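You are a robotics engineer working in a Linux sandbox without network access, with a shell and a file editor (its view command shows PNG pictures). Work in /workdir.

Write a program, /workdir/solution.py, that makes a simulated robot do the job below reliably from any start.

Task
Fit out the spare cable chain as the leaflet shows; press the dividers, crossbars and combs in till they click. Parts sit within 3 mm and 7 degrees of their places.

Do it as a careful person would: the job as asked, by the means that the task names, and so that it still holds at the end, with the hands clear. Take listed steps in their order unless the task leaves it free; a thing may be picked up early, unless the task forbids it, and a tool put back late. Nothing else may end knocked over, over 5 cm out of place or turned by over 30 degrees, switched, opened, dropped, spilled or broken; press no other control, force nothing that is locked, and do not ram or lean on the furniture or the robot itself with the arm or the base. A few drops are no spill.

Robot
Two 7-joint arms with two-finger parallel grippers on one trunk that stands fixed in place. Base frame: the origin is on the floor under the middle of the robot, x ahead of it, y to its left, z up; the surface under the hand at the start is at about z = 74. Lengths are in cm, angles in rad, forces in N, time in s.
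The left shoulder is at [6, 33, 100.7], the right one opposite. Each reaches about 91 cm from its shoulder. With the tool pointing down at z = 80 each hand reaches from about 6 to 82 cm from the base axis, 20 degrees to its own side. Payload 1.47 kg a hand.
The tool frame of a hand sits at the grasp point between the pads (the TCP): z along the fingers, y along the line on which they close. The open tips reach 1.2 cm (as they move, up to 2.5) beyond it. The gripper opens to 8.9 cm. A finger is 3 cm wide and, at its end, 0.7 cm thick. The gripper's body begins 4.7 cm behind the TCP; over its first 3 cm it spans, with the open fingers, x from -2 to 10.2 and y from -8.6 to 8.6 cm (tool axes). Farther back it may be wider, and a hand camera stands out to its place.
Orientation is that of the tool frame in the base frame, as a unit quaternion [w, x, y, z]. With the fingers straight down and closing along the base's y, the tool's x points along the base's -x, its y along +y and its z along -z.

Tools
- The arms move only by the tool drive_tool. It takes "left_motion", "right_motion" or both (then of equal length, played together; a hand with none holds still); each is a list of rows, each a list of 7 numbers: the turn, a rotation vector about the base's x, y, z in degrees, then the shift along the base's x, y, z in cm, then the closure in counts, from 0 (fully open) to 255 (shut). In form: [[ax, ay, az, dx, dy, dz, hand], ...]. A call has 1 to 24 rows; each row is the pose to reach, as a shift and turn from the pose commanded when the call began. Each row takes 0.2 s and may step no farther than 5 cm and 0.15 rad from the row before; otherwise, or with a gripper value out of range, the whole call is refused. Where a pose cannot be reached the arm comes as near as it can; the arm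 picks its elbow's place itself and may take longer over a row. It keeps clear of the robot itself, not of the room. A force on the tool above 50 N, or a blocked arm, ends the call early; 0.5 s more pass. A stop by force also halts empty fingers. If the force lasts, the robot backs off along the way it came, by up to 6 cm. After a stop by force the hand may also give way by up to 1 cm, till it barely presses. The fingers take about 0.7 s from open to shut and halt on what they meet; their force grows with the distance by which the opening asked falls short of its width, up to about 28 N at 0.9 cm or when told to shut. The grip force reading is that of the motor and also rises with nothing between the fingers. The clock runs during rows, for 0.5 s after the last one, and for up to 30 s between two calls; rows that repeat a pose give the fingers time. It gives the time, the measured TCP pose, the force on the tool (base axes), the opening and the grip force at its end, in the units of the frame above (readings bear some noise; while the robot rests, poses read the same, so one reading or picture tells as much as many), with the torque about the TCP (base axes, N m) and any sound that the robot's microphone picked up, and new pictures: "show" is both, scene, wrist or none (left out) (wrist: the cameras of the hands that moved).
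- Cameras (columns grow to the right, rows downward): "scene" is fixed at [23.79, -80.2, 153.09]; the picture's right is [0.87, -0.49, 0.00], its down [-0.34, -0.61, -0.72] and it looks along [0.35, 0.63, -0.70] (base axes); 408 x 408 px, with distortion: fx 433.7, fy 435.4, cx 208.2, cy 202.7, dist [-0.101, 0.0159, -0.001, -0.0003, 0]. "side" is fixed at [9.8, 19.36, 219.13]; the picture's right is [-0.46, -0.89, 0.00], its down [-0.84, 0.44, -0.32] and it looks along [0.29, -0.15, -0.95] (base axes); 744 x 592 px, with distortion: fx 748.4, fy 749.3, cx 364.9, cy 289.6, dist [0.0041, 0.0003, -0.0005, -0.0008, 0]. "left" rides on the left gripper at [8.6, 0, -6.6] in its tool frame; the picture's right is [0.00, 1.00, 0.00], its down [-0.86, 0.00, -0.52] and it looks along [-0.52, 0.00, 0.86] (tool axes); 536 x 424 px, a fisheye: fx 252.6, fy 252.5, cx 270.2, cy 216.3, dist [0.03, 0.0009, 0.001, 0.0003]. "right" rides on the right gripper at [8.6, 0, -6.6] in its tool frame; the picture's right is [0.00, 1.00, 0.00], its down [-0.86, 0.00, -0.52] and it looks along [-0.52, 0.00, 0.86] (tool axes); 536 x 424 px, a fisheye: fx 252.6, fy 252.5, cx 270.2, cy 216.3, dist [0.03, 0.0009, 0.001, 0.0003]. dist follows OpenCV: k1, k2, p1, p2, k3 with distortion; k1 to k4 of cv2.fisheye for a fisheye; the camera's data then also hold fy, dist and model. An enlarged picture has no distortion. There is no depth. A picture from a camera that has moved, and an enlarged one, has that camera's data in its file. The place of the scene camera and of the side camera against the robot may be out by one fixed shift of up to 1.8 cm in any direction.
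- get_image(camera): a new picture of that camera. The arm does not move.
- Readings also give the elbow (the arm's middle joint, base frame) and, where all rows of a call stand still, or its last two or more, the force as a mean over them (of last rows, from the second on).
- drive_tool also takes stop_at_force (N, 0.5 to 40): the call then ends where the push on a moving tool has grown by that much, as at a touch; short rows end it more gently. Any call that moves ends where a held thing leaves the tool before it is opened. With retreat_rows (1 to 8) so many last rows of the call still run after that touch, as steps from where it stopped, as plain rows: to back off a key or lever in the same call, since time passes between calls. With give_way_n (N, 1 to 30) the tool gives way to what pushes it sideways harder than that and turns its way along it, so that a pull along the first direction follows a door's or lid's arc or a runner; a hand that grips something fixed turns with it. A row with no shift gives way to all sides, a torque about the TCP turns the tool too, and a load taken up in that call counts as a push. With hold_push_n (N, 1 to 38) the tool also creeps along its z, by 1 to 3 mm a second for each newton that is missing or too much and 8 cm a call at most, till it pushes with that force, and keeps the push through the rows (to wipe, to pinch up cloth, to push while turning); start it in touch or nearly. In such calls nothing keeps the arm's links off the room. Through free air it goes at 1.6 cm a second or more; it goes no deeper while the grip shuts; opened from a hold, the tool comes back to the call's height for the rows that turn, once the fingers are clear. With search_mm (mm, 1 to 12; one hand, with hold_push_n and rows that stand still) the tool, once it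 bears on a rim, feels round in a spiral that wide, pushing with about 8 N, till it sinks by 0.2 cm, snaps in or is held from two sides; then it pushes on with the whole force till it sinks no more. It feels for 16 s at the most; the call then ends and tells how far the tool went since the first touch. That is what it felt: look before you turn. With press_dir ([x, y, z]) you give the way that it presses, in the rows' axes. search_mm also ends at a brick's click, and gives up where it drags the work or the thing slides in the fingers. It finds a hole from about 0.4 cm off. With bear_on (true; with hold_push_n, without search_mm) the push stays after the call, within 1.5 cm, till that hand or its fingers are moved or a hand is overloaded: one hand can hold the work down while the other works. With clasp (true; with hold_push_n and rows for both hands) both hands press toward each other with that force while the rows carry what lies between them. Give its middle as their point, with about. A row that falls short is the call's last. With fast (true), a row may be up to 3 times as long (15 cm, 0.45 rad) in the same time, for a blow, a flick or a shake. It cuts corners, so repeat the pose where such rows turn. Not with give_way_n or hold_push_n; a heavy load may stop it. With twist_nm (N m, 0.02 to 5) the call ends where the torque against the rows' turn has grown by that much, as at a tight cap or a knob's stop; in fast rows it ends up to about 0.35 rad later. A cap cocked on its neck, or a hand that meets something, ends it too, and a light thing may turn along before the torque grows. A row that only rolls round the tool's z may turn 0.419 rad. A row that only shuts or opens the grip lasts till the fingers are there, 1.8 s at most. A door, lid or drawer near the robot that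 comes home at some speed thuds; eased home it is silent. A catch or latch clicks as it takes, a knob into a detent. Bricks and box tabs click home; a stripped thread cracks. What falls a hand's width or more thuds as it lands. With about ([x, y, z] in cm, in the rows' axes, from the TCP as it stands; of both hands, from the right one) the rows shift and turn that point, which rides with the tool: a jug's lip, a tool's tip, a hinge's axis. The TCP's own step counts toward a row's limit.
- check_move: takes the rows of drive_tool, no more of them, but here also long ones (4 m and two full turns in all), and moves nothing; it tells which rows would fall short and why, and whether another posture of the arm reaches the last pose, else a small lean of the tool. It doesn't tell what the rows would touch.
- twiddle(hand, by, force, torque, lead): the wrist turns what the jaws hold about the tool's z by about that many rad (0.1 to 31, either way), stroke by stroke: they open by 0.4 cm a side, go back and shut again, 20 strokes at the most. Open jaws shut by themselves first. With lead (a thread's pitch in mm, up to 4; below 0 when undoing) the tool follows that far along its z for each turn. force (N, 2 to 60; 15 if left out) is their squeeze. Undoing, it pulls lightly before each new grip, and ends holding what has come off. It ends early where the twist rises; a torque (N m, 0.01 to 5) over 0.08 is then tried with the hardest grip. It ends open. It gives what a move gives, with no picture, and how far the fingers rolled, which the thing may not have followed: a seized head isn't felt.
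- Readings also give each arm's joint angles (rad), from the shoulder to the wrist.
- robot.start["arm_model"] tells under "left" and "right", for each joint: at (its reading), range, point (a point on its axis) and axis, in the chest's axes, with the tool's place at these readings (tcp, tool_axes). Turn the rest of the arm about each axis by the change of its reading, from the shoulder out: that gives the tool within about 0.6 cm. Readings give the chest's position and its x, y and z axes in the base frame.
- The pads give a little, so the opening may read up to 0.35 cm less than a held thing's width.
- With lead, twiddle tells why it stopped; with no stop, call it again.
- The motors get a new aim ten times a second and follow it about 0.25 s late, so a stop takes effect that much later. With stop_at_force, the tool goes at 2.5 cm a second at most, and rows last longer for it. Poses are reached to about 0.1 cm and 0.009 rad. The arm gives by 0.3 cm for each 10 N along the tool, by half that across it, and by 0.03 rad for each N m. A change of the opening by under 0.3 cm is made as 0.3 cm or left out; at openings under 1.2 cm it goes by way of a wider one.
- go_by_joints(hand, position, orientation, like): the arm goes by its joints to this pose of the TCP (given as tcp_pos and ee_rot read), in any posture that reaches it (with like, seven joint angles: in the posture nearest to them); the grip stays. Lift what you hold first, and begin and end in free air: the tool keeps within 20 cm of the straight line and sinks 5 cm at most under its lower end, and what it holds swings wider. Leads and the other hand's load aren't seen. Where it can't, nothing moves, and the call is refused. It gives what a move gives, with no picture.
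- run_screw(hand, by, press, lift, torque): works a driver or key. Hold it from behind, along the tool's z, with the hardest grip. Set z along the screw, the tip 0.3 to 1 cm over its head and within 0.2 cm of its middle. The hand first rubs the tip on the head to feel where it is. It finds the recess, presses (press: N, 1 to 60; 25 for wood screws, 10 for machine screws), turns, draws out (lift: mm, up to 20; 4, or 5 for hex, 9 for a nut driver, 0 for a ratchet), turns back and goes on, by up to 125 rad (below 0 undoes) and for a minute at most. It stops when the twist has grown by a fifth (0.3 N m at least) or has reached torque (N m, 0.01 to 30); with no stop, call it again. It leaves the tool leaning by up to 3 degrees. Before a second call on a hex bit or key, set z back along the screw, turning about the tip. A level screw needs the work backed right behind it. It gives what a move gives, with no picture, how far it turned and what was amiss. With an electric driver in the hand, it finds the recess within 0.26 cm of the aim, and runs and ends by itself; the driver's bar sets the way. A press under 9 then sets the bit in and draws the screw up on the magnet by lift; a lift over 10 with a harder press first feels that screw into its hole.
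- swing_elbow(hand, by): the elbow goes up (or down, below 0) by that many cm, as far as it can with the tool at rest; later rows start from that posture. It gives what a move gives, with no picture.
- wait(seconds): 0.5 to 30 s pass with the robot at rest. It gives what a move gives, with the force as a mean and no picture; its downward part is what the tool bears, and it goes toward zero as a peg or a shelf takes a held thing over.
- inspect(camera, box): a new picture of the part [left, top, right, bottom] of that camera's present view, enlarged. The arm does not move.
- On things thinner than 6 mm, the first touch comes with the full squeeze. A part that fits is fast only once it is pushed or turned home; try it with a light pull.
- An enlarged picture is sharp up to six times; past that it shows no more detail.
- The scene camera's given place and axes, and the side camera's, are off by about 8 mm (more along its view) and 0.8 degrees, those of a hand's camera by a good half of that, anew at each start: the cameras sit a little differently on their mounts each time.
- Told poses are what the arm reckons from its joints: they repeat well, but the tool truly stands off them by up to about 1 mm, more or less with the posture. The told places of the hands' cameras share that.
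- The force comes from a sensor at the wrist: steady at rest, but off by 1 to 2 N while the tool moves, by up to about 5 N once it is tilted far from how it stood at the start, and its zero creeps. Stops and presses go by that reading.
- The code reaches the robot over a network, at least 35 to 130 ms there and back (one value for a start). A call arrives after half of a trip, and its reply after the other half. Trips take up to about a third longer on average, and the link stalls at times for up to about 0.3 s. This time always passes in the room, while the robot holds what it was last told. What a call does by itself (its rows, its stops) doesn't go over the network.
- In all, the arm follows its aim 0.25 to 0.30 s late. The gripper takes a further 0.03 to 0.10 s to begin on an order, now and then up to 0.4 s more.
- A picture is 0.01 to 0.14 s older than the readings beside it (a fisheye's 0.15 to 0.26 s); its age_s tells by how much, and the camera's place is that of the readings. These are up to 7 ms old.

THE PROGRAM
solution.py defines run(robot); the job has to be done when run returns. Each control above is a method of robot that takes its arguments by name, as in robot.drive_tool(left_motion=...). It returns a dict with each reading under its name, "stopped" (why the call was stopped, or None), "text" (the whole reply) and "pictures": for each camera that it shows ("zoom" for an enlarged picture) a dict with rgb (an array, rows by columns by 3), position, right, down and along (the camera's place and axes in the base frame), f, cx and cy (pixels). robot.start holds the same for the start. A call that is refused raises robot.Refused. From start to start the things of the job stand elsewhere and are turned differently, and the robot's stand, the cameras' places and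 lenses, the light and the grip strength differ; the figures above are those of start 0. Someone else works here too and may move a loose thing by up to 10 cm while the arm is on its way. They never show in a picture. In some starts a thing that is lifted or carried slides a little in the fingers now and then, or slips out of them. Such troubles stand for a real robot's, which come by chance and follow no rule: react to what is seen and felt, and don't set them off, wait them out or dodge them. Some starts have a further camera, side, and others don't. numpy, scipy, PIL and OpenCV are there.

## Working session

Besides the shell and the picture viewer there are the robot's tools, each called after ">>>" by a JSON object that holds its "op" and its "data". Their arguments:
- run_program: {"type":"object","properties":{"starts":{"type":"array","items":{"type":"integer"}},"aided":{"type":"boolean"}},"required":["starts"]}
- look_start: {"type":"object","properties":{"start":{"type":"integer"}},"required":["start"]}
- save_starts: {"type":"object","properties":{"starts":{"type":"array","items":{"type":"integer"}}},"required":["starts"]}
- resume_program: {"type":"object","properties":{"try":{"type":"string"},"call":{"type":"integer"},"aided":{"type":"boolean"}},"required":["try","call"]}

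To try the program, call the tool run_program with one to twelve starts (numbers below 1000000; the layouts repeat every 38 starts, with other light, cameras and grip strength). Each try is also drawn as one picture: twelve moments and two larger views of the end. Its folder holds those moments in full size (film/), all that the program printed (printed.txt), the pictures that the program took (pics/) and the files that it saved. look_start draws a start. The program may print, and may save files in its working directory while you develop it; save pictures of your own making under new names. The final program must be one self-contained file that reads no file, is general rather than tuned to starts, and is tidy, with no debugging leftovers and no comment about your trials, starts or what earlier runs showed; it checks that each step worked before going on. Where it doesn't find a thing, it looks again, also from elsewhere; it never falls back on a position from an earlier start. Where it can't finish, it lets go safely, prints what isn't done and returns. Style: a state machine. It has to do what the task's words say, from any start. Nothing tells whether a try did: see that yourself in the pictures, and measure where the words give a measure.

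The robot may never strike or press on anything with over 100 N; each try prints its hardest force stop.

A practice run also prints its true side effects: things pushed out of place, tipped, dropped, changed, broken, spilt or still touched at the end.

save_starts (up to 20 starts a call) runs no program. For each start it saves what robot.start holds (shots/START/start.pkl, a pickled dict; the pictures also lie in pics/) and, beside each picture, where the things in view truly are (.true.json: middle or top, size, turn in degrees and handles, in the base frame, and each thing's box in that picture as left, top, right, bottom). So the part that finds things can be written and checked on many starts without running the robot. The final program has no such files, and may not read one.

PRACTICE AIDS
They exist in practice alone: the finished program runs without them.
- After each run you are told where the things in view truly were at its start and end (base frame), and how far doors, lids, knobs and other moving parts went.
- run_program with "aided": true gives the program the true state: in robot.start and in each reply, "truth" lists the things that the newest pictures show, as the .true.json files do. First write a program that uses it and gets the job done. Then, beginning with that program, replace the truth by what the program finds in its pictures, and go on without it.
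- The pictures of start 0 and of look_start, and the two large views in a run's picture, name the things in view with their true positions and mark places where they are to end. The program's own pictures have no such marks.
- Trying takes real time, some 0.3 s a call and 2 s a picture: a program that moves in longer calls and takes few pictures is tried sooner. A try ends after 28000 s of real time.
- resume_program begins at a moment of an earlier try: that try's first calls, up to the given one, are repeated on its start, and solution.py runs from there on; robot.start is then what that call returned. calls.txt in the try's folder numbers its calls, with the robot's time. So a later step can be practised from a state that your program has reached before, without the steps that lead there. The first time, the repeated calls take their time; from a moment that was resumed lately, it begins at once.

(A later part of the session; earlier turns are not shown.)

```bash
cd /workdir && cat src/e_world.py
```

```text
# ---------------------------------------------------------------------------
# What stands and lies on the table
# ---------------------------------------------------------------------------
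TABLE = 74.0
AREA = np.array([[24.0, -66.0], [102.0, 68.0]])     # corners of the table's top
PLANAR = [0.002, 0.002, 0.2, 1.5, 1.5, 0.05]        # play of a thing that stands on it
PATCH_CELL = 0.25


class Kind:
    """A sort of thing. rests: the ways in which it lies on a flat top."""

    def __init__(self, name, shape, colour, count, rests=()):
        self.name, self.shape, self.colour, self.count, self.rests = name, shape, colour, count, rests


DIVIDERS = Kind("divider", DIVIDER, "grey", 4, [turn(X, 97), turn(Y, 90)])
SHELVES = Kind("shelf", SHELF, "yellow", 2, [np.eye(4)])
CROSSBARS = Kind("crossbar", CROSSBAR, "blue", 5, [np.eye(4), turn(Y, 180), turn(Y, 90)])
COMBS = Kind("comb", COMB, "orange", 2, [turn(Y, 90)])
PARTS = (SHELVES, COMBS, CROSSBARS, DIVIDERS)
FIXTURES = (Kind("leaflet", LEAFLET, None, 1), Kind("divider holder", DIVIDER_HOLDER, "wood", 1),
            Kind("comb holder", COMB_HOLDER, "wood", 1))


class Thing:
    def __init__(self, kind, T):
        self.kind, self.shape, self.T = kind, kind.shape, T
        self.seat = None        # once it is fitted
        self.setbacks = 0

    @property
    def place(self):
        return self.T[:3, 3]


class Relief:
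    """A height map of some bodies on the table."""
    CELL = 0.15

    def __init__(self, bodies, table):
        self.heights = np.full(np.ceil((AREA[1] - AREA[0]) / self.CELL).astype(int)[::-1], table, np.float32)
        self.grown = {0: self.heights}
        for shape, T in bodies:
            for corners, faces in zip(shape.solids, shape.faces):
                tops = faces @ inverse(T)
                tops = tops[tops[:, 2] > 0.1]
                tops = -tops / tops[:, 2:3]
                corners = apply(T, corners)
                slopes = np.c_[tops[:, :2] * self.CELL, tops[:, :2] @ AREA[0] + tops[:, 3]]
                paint(self.heights, (corners[:, :2] - AREA[0]) / self.CELL,
                      np.vstack([slopes, [0, 0, corners[:, 2].max()]]))

    def clearance(self, points, margin=0.0):
        """How high the points lie over whatever is within margin of them sideways."""
        cells = round(margin / self.CELL)
        if cells not in self.grown:
            disc = cv2.getStructuringElement(cv2.MORPH_ELLIPSE, (2 * cells + 1,) * 2)
            self.grown[cells] = cv2.dilate(self.heights, disc)
        rows, columns = self.heights.shape
        u, v = (np.clip((points[..., k] - (AREA[0, k] - self.CELL / 2)) / self.CELL, 0, n - 1).astype(np.int32)
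                for k, n in ((0, columns), (1, rows)))
        return points[..., 2] - self.grown[cells].take(v * columns + u)

    def settled(self, shape, poses):
        """The poses, raised or lowered till the shape rests on the relief."""
        poses = poses.copy()
        poses[:, 2, 3] -= self.clearance(apply(poses, shape.skin(shape.radius / 3))).min(1)
        return poses


def patches(views, colour, height, least):
    """The patches of a colour in the plane at that height, as arrays of points, the largest first."""
    xs, ys = (np.arange(a, b, PATCH_CELL) for a, b in AREA.T)
    grid = np.stack(np.broadcast_arrays(xs[:, None], ys, height), -1)
    tinted, seen = np.zeros((2, *grid.shape[:2]))
    for view in views:
        reach = view.on_plane(box((0, view.size[0]), (0, view.size[1]), 0)[:, :2], height)[:, :2]
        low, high = (np.maximum((bound - AREA[0]) / PATCH_CELL, 0).astype(int) for bound in (reach.min(0), reach.max(0)))
        part = np.s_[low[0]:high[0], low[1]:high[1]]
        if grid[part].size:
            shown = view.shows(grid[part])
            tinted[part] += shown * sample(view.tint(colour), view.project(grid[part]))
            seen[part] += shown
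    mask = cv2.morphologyEx((tinted > 0.4 * seen + 0.01).astype(np.uint8), cv2.MORPH_OPEN, np.ones((2, 2), np.uint8))
    count, labels = cv2.connectedComponents(cv2.dilate(mask, np.ones((3, 3), np.uint8)))
    labels *= mask
    sizes = np.bincount(labels.ravel(), minlength=count) * PATCH_CELL ** 2
    return [grid[labels == k] for k in 1 + np.argsort(-sizes[1:]) if sizes[k] >= least]


def rectangle(points, sides):
    """The pose of the rectangle (sides along its x and y) that covers most of the points, and their area."""
    best = (0, None)
    size = np.round(np.array(sides) / PATCH_CELL).astype(int)
    for T in turn(Z, np.arange(-90, 90, 2.0)):
        flat = (points @ T[:3, :3])[:, :2]
        low = flat.min(0)
        bins = [np.arange(a, b + 2 * PATCH_CELL, PATCH_CELL) for a, b in zip(low, flat.max(0))]
        counts = np.histogram2d(*flat.T, bins)[0].astype(np.float32)
        covered = cv2.boxFilter(counts, -1, tuple(map(int, size[::-1])), normalize=False, borderType=cv2.BORDER_CONSTANT)
        if covered.max() > best[0]:
            middle = np.argwhere(covered >= 0.998 * covered.max()).mean(0)
            best = covered.max(), T @ shift(low + (middle + 0.25) * PATCH_CELL, 0)
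    return best[1], best[0] * PATCH_CELL ** 2


class World:
    def __init__(self):
        self.chain = None
        self.things = []

    @property
    def table(self):
        return TABLE if self.chain is None else self.chain[2, 3]

    def of(self, kind):
        return [thing for thing in self.things if thing.kind is kind]

    def loose(self):
        return [thing for thing in self.things if thing.kind in PARTS and thing.seat is None]

    def missing(self):
        return self.chain is None or any(len(self.of(kind)) < kind.count for kind in PARTS + FIXTURES)

    def strays(self):
        """The loose parts that lie in or on the chain."""
        return [thing for thing in self.loose() if
                (np.abs(apply(inverse(self.chain) @ thing.T, thing.shape.skin(1.0))[:, :2]) < [5.2, 20.5]).all(1).any()]

    def burdens(self, thing):
        """The loose parts that lie on top of this one."""
        own = Relief([(thing.shape, thing.T)], self.table - 9)
        return [other for other in self.loose() if other is not thing and other.place[2] > thing.place[2]
                and (own.clearance(apply(other.T, other.shape.skin(0.4))) < 8).mean() > 0.04]

    def crowding(self, thing):
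        """How high, on average, the things round a part stand over the table."""
        points = apply(thing.T, thing.shape.skin(1.0))
        return (points[:, 2] - self.relief(thing).clearance(points, 2.4)).mean() - self.table

    def bodies(self, skip=None, near=None, within=0.0):
        found = [(thing.shape, thing.T) for thing in self.things if thing is not skip]
        if self.chain is not None:
            found += [(CHAIN_FLOOR, self.chain), (CHAIN_WALLS, self.chain)]
        return [(shape, T) for shape, T in found
                if near is None or np.linalg.norm(T[:3, 3] - near) < shape.radius + within]

    def relief(self, skip=None):
        return Relief(self.bodies(skip), self.table)

    def best_views(self, views, shape, T, scale, count, skip=None, slack=1.5):
        """Cuts of the views that show most of the shape at T."""
        points = apply(T, shape.skin(shape.radius / 3))
        blockers = self.bodies(skip, T[:3, 3], shape.radius + 12)
        rated = []
        for view in sorted(views, key=lambda v: -v.holds(v.project(points)).mean())[:count + 3]:
            cut = view.cut(T[:3, 3], shape.radius + slack, scale, blockers)
            if cut:
                share = cut.shows(points, 0.5).mean()
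                rated.append((share, share * view.scale(T[:3, 3]) ** 0.5 * unit(view.eye - T[:3, 3])[2], cut))
        return [cut for share, _, cut in sorted(rated, key=lambda r: -r[1]) if share > 0.2][:count]

    def update(self, views):
        """Check what is known against views of (part of) the table, and look for what is missing."""
        if self.chain is None and not self.find_chain(views):
            return
        self.things = [thing for thing in self.things if thing.seat is not None or self.confirm(thing, views)]
        for kind in FIXTURES:
            if not self.of(kind):
                self.find_fixture(kind, views)
        for least in (0.7, 0.5):
            for kind in PARTS:
                while len(self.of(kind)) < kind.count and self.find_parts(kind, views, least):
                    pass

    def confirm(self, thing, views):
        """Whether the thing may still be where it was."""
        shape = thing.shape
        cuts = self.best_views(views, shape, thing.T, 14, 2, thing)
        points = apply(thing.T, shape.skin(shape.radius / 3))
        if not cuts or cuts[0].shows(points, 0.5).mean() < 0.6:
            return True
        spread = [0.1] * 3 + [0.3] * 3 if thing.kind.rests else PLANAR
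        fit = fit_edges(shape, thing.T, cuts, (0.4, 0.25, 0.15, 0.1), belief(thing.T, spread), 0.1)
        if fit.score > 0.5 and apart(shape, fit.T, thing.T) > 0.4:
            thing.T = fit.T
        return fit.score > 0.5

    def verify(self, thing, T, view, spread):
        """The fit of a thing near T in one close view, or None if that shows too little of it."""
        cut = view.cut(T[:3, 3], thing.shape.radius + 1.5, 40, self.bodies(thing, T[:3, 3], 15))
        if not cut or cut.shows(apply(T, thing.shape.skin(thing.shape.radius / 5)), 0.5).mean() < 0.3:
            return None
        return fit_edges(thing.shape, T, [cut], (0.3, 0.2, 0.12, 0.08, 0.05), belief(T, spread))

    def relocate(self, thing, views):
        """Refine a loose part's pose, and what stands near it, on close views. Tells whether it is there."""
        shape, kind = thing.shape, thing.kind
        self.refit_chain(views, thing.place, None)
        ground = Ground(self, thing)
        guesses = [thing.T]
        fresh = self.fit_patch(kind, apply(thing.T, shape.skin(0.5)), views, ground, thing)
        guesses += [fresh.T] if fresh else []
        fits = []
        for guess in guesses:
            cuts = self.best_views(views, shape, guess, 30, 2, thing)
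            if cuts:
                fits.append(ground.fit(kind, guess, cuts, [cut.tint(kind.colour) for cut in cuts]))
        fit = max(fits, key=lambda f: f.score, default=None)
        if fit is None or fit.score < 0.5:
            return False
        thing.T = fit.T
        thing.score = fit.score
        return True

    def refit_chain(self, views, place, skip):
        """Refine the chain's pose on what close views show of it round a place."""
        blockers = [body for body in self.bodies(skip, place, 20) if body[0] is not CHAIN_FLOOR]
        cuts = list(filter(None, (view.cut(place, 10, 30, blockers) for view in views)))
        start = best_shift(CHAIN_FLOOR, self.chain, cuts, [0.25, 0.25, 0.15], 0.07)
        fit = fit_edges(CHAIN_FLOOR, start, cuts, (0.12, 0.1, 0.08, 0.06, 0.05),
                        belief(self.chain, [0.003, 0.003, 0.005, 0.2, 0.2, 0.1]), 0.03 * (len(cuts) > 1))
        good = fit.score > 0.35 and fit.count > 60
        if good:
            self.chain = fit.T
            for thing in self.things:
                if thing.seat is not None:
                    thing.T = self.chain @ thing.seat
        return good

    def find_chain(self, views):
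        for patch in patches([view.reduced(0.4) for view in views], "black", TABLE + 2.5, 150):
            guess, area = rectangle(patch, (11.6, 40.7))
            if area > 0.6 * len(patch) * PATCH_CELL ** 2:
                guess = shift(0, 0, TABLE) @ guess
                cuts = self.best_views(views, CHAIN_FLOOR, guess, 12, 6)
                fits = []
                for start in guess @ pose(pos=[[-1, 0, 0], [0, 0, 0], [1, 0, 0]]):
                    walled = [cut.reduced(1, [(CHAIN_WALLS, start)]) for cut in cuts]
                    fits.append(fit_edges(CHAIN_FLOOR, start, walled, (1.2, 0.8, 0.5, 0.3, 0.15, 0.1),
                                          belief(start, PLANAR[:5] + [0.2]), 0.05))
                fit = max(fits, key=lambda f: f.score)
                if fit.score > 0.35:
                    self.chain = fit.T
                    return True
        return False

    def find_fixture(self, kind, views):
        shape, guesses = kind.shape, []
        if kind.colour:
            sides = np.ptp(shape.corners, axis=0)[:2]
            small = [view.reduced(0.4, self.bodies()) for view in views]
            for patch in patches(small, kind.colour, self.table + 1.3, 0.5 * sides.prod()):
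                T, area = rectangle(patch, sides)
                if area > 0.55 * sides.prod():
                    guesses += list(shift(0, 0, self.table) @ T @ shape.alike)
        else:
            spots = [[x, y, self.table] for x in np.arange(80, 102, 1.5) for y in np.arange(-30, 35, 2.0)]
            grid = (pose(pos=spots)[:, None] @ turn(Z, np.arange(-21, 22, 3.0))).reshape(-1, 4, 4)
            cuts = self.best_views(views, shape, shift(np.mean(spots, 0)), 3, 6, slack=15)
            guesses = search(shape, grid, cuts, PLANAR, None, 60, 3, 4.0) if cuts else []
        fits = [fit_edges(shape, T, self.best_views(views, shape, T, 10, 4), (0.8, 0.5, 0.3, 0.15, 0.1),
                          belief(T, PLANAR), 0.3) for T in guesses]
        fit = max(fits, key=lambda f: f.score, default=None)
        if fit and fit.score > (0.3 if kind.colour else 0.45):
            self.things.append(Thing(kind, fit.T))
            self.things[-1].score = fit.score

    def find_parts(self, kind, views, least):
        """Fit the part to the patches of its colour that nothing known explains, and keep the fits
        that score at least that much. Tells whether there were any."""
        height = self.table + (2.2 if kind is SHELVES else 1.2)
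        small = [view.reduced(0.5, [body for body in self.bodies() if body[0] is LEAFLET]) for view in views]
        taken = Relief([(thing.shape, thing.T) for thing in self.of(kind)], self.table - 1)
        smallest = 0.1 * kind.shape.radius ** 2
        rest = [patch[taken.clearance(patch, 0.9) > height - self.table + 0.5]
                for patch in patches(small, kind.colour, height, smallest)[:kind.count + 8]]
        ground, known = Ground(self), len(self.things)
        fits = [self.fit_patch(kind, patch, views, ground) for patch in rest if len(patch) * PATCH_CELL ** 2 > smallest]
        for fit in sorted(filter(None, fits), key=lambda f: -f.score):
            free = all(apart(kind.shape, fit.T, other.T) > 1.5 for other in self.of(kind))
            if DEBUG: print("   cand", kind.name, fit.T[:3, 3].round(1), "%.2f" % fit.score, fit.terms)
            if fit.score > least and free and len(self.of(kind)) < kind.count:
                self.things.append(Thing(kind, fit.T))
                self.things[-1].score = fit.score
        return len(self.things) > known

    def fit_patch(self, kind, patch, views, ground, skip=None):
        """The likeliest pose of a part on a patch: lying flat if that fits well, else leaning."""
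        shape, middle = kind.shape, patch.mean(0)
        doubt = 0.15 + 0.5 * max(0.0, shape.radius - np.linalg.norm(patch - middle, axis=1).max())
        cuts = self.best_views(views, shape, shift(middle), 14, 3, skip, np.ptp(patch, axis=0).max() / 4 + doubt)
        if not cuts:
            return None
        tints = [cut.tint(kind.colour) for cut in cuts]
        rounds = [(np.repeat(turn(Z, np.arange(0, 360, 6.0)) @ rest, 30, 0), ground.fixed, 60) for rest in kind.rests]
        rounds.append((pose(Rotation.random(8000, RANDOM).as_matrix()), ground.whole, 200))
        best = None
        for turns, relief, keep in rounds:
            spots = middle + (patch[RANDOM.choice(len(patch), len(turns))] - middle) * RANDOM.random((len(turns), 1))
            guesses = relief.settled(shape, pose(pos=RANDOM.normal(spots, doubt)) @ turns)
            for guess in search(shape, guesses, cuts[:2], [0.3] * 3 + [0.5] * 3, tints[:2], keep, 3, 1.5):
                fit = ground.fit(kind, guess, cuts, tints)
                best = fit if best is None or fit.score > best.score else best
            if best.score > 0.8:
                break
        return best


class Ground:
    """What a loose part may rest on: the fixtures, or these and the other parts."""

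    def __init__(self, world, skip=None):
        loose = [thing.shape for thing in world.things if thing.kind in PARTS]
        self.fixed = Relief([body for body in world.bodies() if body[0] not in loose], world.table)
        self.whole = world.relief(skip)

    def unrest(self, shape, T):
        """By how much (cm) the shape at T sinks into the fixtures, or lacks support round its centre of mass."""
        points = apply(T, shape.skin(shape.radius / 8))
        ways = turn(Z, np.arange(0, 360, 30.0))[:, :3, 0]
        beyond = (points - apply(T, shape.middle)) @ ways.T > -0.1
        lacking = np.where(beyond, self.whole.clearance(points, 0.15)[:, None], 9).min(0).max()
        return max(lacking - 0.15, -np.percentile(self.fixed.clearance(points), 4) - 0.15, 0)

    def fit(self, kind, guess, cuts, tints):
        """Refine a loose part's pose, both free and laid flat, and rate how well it fits and rests."""
        shape = kind.shape
        reaches = np.geomspace(0.35, 1.8 / max(cut.scale(guess[:3, 3]) for cut in cuts), 5)
        points = apply(guess, shape.skin(shape.radius / 3))
        level_ground = np.ptp(points[:, 2] - self.whole.clearance(points, 0.3)) < 0.1
        priors = [(belief(guess, [0.15] * 3 + [0.3] * 3), 0.15 if level_ground else 0.03)]
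        for rank, rest in enumerate(kind.rests):
            ups = (rest @ shape.alike)[:, 2, :3] @ guess[:3, :3].T
            up = ups[ups[:, 2].argmax()]
            if angle(up, Z) < 35:
                level = turn(np.cross(up, Z), angle(up, Z))[:3, :3]
                flat = self.fixed.settled(shape, pose(level @ guess[:3, :3], guess[:3, 3])[None])[0]
                priors.append((belief(flat, [0.005, 0.005, 0.2, 0.5, 0.5, 0.05]), 0.05 * (rank > 0)))
        fits = []
        for prior, odds in priors:
            fit = fit_edges(shape, prior[0], cuts, reaches, prior, 0.05)
            colour = np.mean([colour_merit(shape, fit.T, cut, tint) for cut, tint in zip(cuts, tints)])
            fit.terms = np.round([fit.score, colour, self.unrest(shape, fit.T), odds], 2)
            fit.score = 0.7 * fit.score + 0.3 * colour - 0.25 * min(self.unrest(shape, fit.T), 1) - odds
            fits.append(fit)
        return max(fits, key=lambda f: f.score)


DEBUG = False
```

```bash
cd /workdir && cat src/f_arm.py
```

```text
# ---------------------------------------------------------------------------
# The arms
# ---------------------------------------------------------------------------
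class Setback(Exception):
    """A step did not work out; the job has to take stock."""


class Refusal(Setback):
    """The robot would not do a move."""


class Kinematics:
    REST = np.array([0, 0, 0, 1.8, 0, 1.2, 0.0])
    EASE = np.array([0.3, 0.3, 1.0, 0.3, 0.6, 0.3, 0.2])      # how much each joint should stay near its rest
    SPAN = 64.4                                               # from shoulder to wrist, at the most
    YIELD = 1.7 / np.array([1500, 1500, 1000, 1000, 1000, 800, 800])  # rad for each N m

    def __init__(self, model, chest):
        self.at = np.array(model["at"])
        self.low, self.high = np.array(model["range"]).T
        self.points = apply(chest, model["point"])
        self.axes = unit(model["axis"]) @ chest[:3, :3].T
        axes = np.array(model["tool_axes"])
        self.tool = chest @ frame(axes[2], axes[1], model["tcp"])
        self.skew = np.array([np.cross(np.eye(3), axis) for axis in self.axes])
        self.shoulder = self.points[1]

    def forward(self, q):
        """Tool poses, and points on the joints' axes and these axes, for rows of joint angles."""
        q = (np.atleast_2d(q) - self.at)[..., None, None]
        steps = np.eye(3) + np.sin(q) * self.skew + (1 - np.cos(q)) * (self.skew @ self.skew)
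        R, t = np.tile(np.eye(3), (len(q), 1, 1)), np.zeros((len(q), 3))
        points, axes = np.empty((2, len(q), 7, 3))
        for j in range(7):
            points[:, j], axes[:, j] = R @ self.points[j] + t, R @ self.axes[j]
            R = R @ steps[:, j]
            t = points[:, j] - R @ self.points[j]
        return pose(R, t) @ self.tool, points, axes

    def solve(self, goals, q, steps, relax=0.0):
        """Joint angles for the goals, starting from q, and which of them get there."""
        for k in range(steps):
            T, points, axes = self.forward(q)
            turned = Rotation.from_matrix(goals[:, :3, :3] @ T[:, :3, :3].transpose(0, 2, 1)).as_rotvec()
            error = np.c_[(goals - T)[:, :3, 3] / 30, turned]
            Jt = np.concatenate([np.cross(axes, T[:, None, :3, 3] - points) / 30, axes], 2)
            J = Jt.transpose(0, 2, 1)
            drift = (relax * (k < steps - 8) * self.EASE * (self.REST - q))[..., None]
            step = (drift + Jt @ np.linalg.solve(J @ Jt + 1e-3 * np.eye(6), error[..., None] - J @ drift))[..., 0]
            step /= np.maximum(1, np.abs(step).max(1, keepdims=True) / 0.6)
            q = np.clip(q + step, self.low + 0.08, self.high - 0.08)
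        return q, np.linalg.norm(error, axis=1) < 0.003

    def stretch(self, T):
        """How far from the shoulder the wrist has to be at least, with the tool at T."""
        line = T[..., :3, 3] - self.shoulder
        along = (line * T[..., :3, 2]).sum(-1)
        return np.hypot(along - 24.7, np.linalg.norm(np.cross(line, T[..., :3, 2]), axis=-1) - 7.6)

    def postures(self, paths):
        """For each path of tool poses the easiest joint angles to begin it with, and their strain
        (infinite where the path cannot be followed)."""
        seeds = np.array([self.REST + [a, 0.3, 0, 0, 0, 0, b] for a in (-0.5, 0.5) for b in (-2.2, 0, 2.2)])
        paths = np.repeat(paths, len(seeds), 0)
        first, good = self.solve(paths[:, 0], np.tile(seeds, (len(paths) // len(seeds), 1)), 32, 0.3)
        q, strain = first, 0
        for k in range(paths.shape[1]):
            if k:
                before, (q, there) = q, self.solve(paths[:, k], q, 10)
                good &= there & (np.abs(q - before).max(1) < 1.2)
            good &= self.stretch(paths[:, k]) < self.SPAN
            cramped = np.maximum(0.35 - np.minimum(q - self.low, self.high - q), 0).sum(1)
            strain = np.maximum(strain, 0.3 * (((q - self.REST) * self.EASE) ** 2).sum(1) + 3 * cramped
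                                + 0.1 * np.maximum(self.stretch(paths[:, k]) - self.SPAN + 4, 0) ** 2)
        strain = np.where(good, strain, np.inf).reshape(-1, len(seeds))
        return first.reshape(-1, len(seeds), 7)[np.arange(len(strain)), strain.argmin(1)], strain.min(1)

    def give(self, q, force):
        """The turn (rad) and shift (cm) by which the arm gives under a force (N) on the tool."""
        T, points, axes = (value[0] for value in self.forward(q))
        lever = np.cross(axes, T[:3, 3] - points)
        bend = self.YIELD * (lever @ force) / 100
        return np.r_[bend @ axes, bend @ lever]


class Link:
    """The line to the robot, with its latest readings and the clicks heard so far."""

    def __init__(self, robot):
        self.robot, self.readings = robot, dict(robot.start)
        self.clicks, self.settled = 0, True

    def call(self, tool, **arguments):
        try:
            reply = getattr(self.robot, tool)(**arguments)
        except self.robot.Refused as refusal:
            raise Refusal(f"{tool} was refused: {refusal}") from None
        self.readings.update(reply)
        self.settled = tool in ("wait", "inspect")
        self.clicks += sum(line.count("snap") + line.count("click") for line in reply["text"].splitlines()
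                           if line.startswith("heard"))
        return reply

    def settle(self):
        if not self.settled:
            self.call("wait", seconds=0.5)


class Arm:
    def __init__(self, link, hand):
        self.link, self.hand = link, hand
        self.side = 1 if hand == "left" else -1
        start = link.readings
        self.joints = Kinematics(start["arm_model"][hand],
                                 pose(np.transpose(start["chest axes"]), start["chest position"]))
        self.lens = {key: start["pictures"][hand][key] for key in ("f", "cx", "cy")}
        self.frame_size = np.array(start["pictures"][hand]["rgb"].shape[1::-1])
        self.home = shift(36, 40 * self.side, 100) @ HALF_TURN @ DOWN
        self.aim, self.closure = self.T, 0
        self.mount, self.white = MOUNT, None
        self.load = self.hold = self.pinch = None   # the part in the hand, its pose in the tool frame, and how it is held

    def reading(self, name):
        return np.array(self.link.readings[f"{self.hand}_{name}"], float)

    @property
    def T(self):
        return pose(Rotation.from_quat(np.roll(self.reading("ee_rot"), -1)).as_matrix(), self.reading("tcp_pos"))

    @property
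    def q(self):
        return self.reading("joint angles")

    @property
    def opening(self):
        return float(self.reading("width"))

    def rows(self, poses):
        turns = Rotation.from_matrix(poses[:, :3, :3] @ self.aim[:3, :3].T).as_rotvec(degrees=True)
        return np.c_[turns, poses[:, :3, 3] - self.aim[:3, 3], [self.closure] * len(poses)].tolist()

    def move(self, goal, step=3.5, **options):
        """Go straight to the goal, at step cm a row. Tells why the move was stopped, if it was."""
        start = self.aim
        length, degrees = gap(start, goal)
        count = int(max(length / step, degrees / 7.5)) + 1
        poses = blend(start, goal, np.arange(1, count + 1) / count)
        for k in range(0, count, 24):
            reply = self.link.call("drive_tool", **{f"{self.hand}_motion": self.rows(poses[k:k + 24])}, **options)
            self.aim = poses[k:k + 24][-1]
            if reply["stopped"]:
                line = (goal - start)[:3, 3]
                self.aim = blend(start, goal, (self.T - start)[:3, 3] @ line / (line @ line)) if length > 0.1 else self.T
                return reply["stopped"]
        return None

    def glide(self, goal, step=3.5):
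        """Go straight to the goal through free air."""
        for _ in range(2):
            length, degrees = gap(self.aim, self.T)
            if length > 0.09 or degrees > 0.7:
                self.aim = self.T
            stopped = self.move(goal, step)
            length, degrees = gap(goal, self.T)
            if stopped:
                raise Setback(f"the {self.hand} arm was stopped: {stopped}")
            if length < 0.12 and degrees < 1:
                return
        if length > 0.4 or degrees > 2.5:
            raise Setback(f"the {self.hand} arm fell {length:.1f} cm and {degrees:.0f} degrees short")

    def swing(self, goal, q):
        """Go to the goal by the joints."""
        turned = Rotation.from_matrix(goal[:3, :3]).as_quat()
        reply = self.link.call("go_by_joints", hand=self.hand, position=goal[:3, 3].tolist(),
                               orientation=np.roll(turned, 1).tolist(), like=q.tolist())
        self.aim = goal if gap(goal, self.T)[0] < 0.15 else self.T
        if reply["stopped"]:
            raise Setback(f"the {self.hand} arm was stopped: {reply['stopped']}")

    def bear(self, force):
        """Move the aim so that the tool, which rests on something, bears on it straight down with that force."""
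        give = 0.85 * self.joints.give(self.q, force * Z - self.reading("force"))
        self.move(pose(twist(-give)[:3, :3] @ self.aim[:3, :3], self.aim[:3, 3] - give[3:]), 1.0)

    def jaws(self, opening):
        self.closure = int(np.clip(round((OPEN - opening) / PER_COUNT), 0, 255)) if opening > 0 else 255
        self.link.call("drive_tool", **{f"{self.hand}_motion": self.rows(np.array([self.aim] * 2))})

    def holds(self, pinch):
        return abs(self.opening - pinch.width) < min(0.35, 0.6 * pinch.width)

    def grip(self, thing, pinch, hold):
        """Shut the jaws on a part, which should then sit at hold in the tool's frame."""
        wide = self.opening
        self.jaws(0)
        if not self.holds(pinch):
            missed = self.opening
            self.jaws(wide)
            raise Setback(f"the jaws shut to {missed:.1f} cm on the {thing.kind.name}, not to {pinch.width:.1f}")
        self.load, self.pinch, self.hold = thing, pinch, hold

    def release(self, by):
        self.jaws(self.opening + by)
        self.load = self.pinch = self.hold = None

    def measure(self):
        """Find from a picture how the part sits between the pads."""
        shape, pinch = self.load.shape, self.pinch
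        if not self.holds(pinch):
            raise Setback(f"the {self.load.kind.name} has slipped")
        view = self.zoom((self.T @ self.hold)[:3, 3], shape.radius + 1.0)
        view = View(view.rgb, view.f, view.centre, self.mount, gripper(np.eye(4), pinch.width), self.white)
        fit = pinch.see(view, self.hold, self.load.kind.colour)
        if fit.score < 0.4:
            raise Setback(f"the {self.load.kind.name} is not seen in the hand")
        self.hold = fit.T

    def picture(self, box_):
        self.link.settle()
        picture = self.link.call("inspect", camera=self.hand, box=[int(edge) for edge in box_])["pictures"]["zoom"]
        blockers = gripper(self.T, self.opening) + ([(self.load.shape, self.T @ self.hold)] if self.load else [])
        return View(picture["rgb"], picture["f"], (picture["cx"], picture["cy"]), self.T @ self.mount, blockers,
                    self.white)

    def zoom(self, point, radius):
        """An enlarged picture of what lies within radius of the point."""
        local = apply(inverse(self.T @ self.mount), point)
        off_axis = np.radians(angle(local, Z))
        middle = [self.lens["cx"], self.lens["cy"]] + unit(local[:2]) * self.lens["f"] * off_axis * (1 + 0.03 * off_axis ** 2)
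        half = np.clip(self.lens["f"] * np.arctan(radius / np.linalg.norm(local)), 40, 190)
        middle = np.clip(middle, half + 1, self.frame_size - half - 1)
        return self.picture([*(middle - half), *(middle + half)])

    def calibrate(self):
        """Find the camera's mount from how the fingers look to it, against the bare table."""
        views, openings = [], []
        for opening, boxes in ((2.6, [(200, 240, 340, 380)]), (5.7, [(180, 215, 360, 395)]),
                               (OPEN, [(120, 250, 250, 380), (290, 250, 420, 380)])):
            self.jaws(opening)
            for box_ in boxes:
                view = self.picture(box_)
                views.append(View(view.rgb, view.f, view.centre, MOUNT))
                openings.append(self.opening)
        mount = calibrate(views, openings)
        if mount is not None:
            self.mount = mount
        return mount is not None
```

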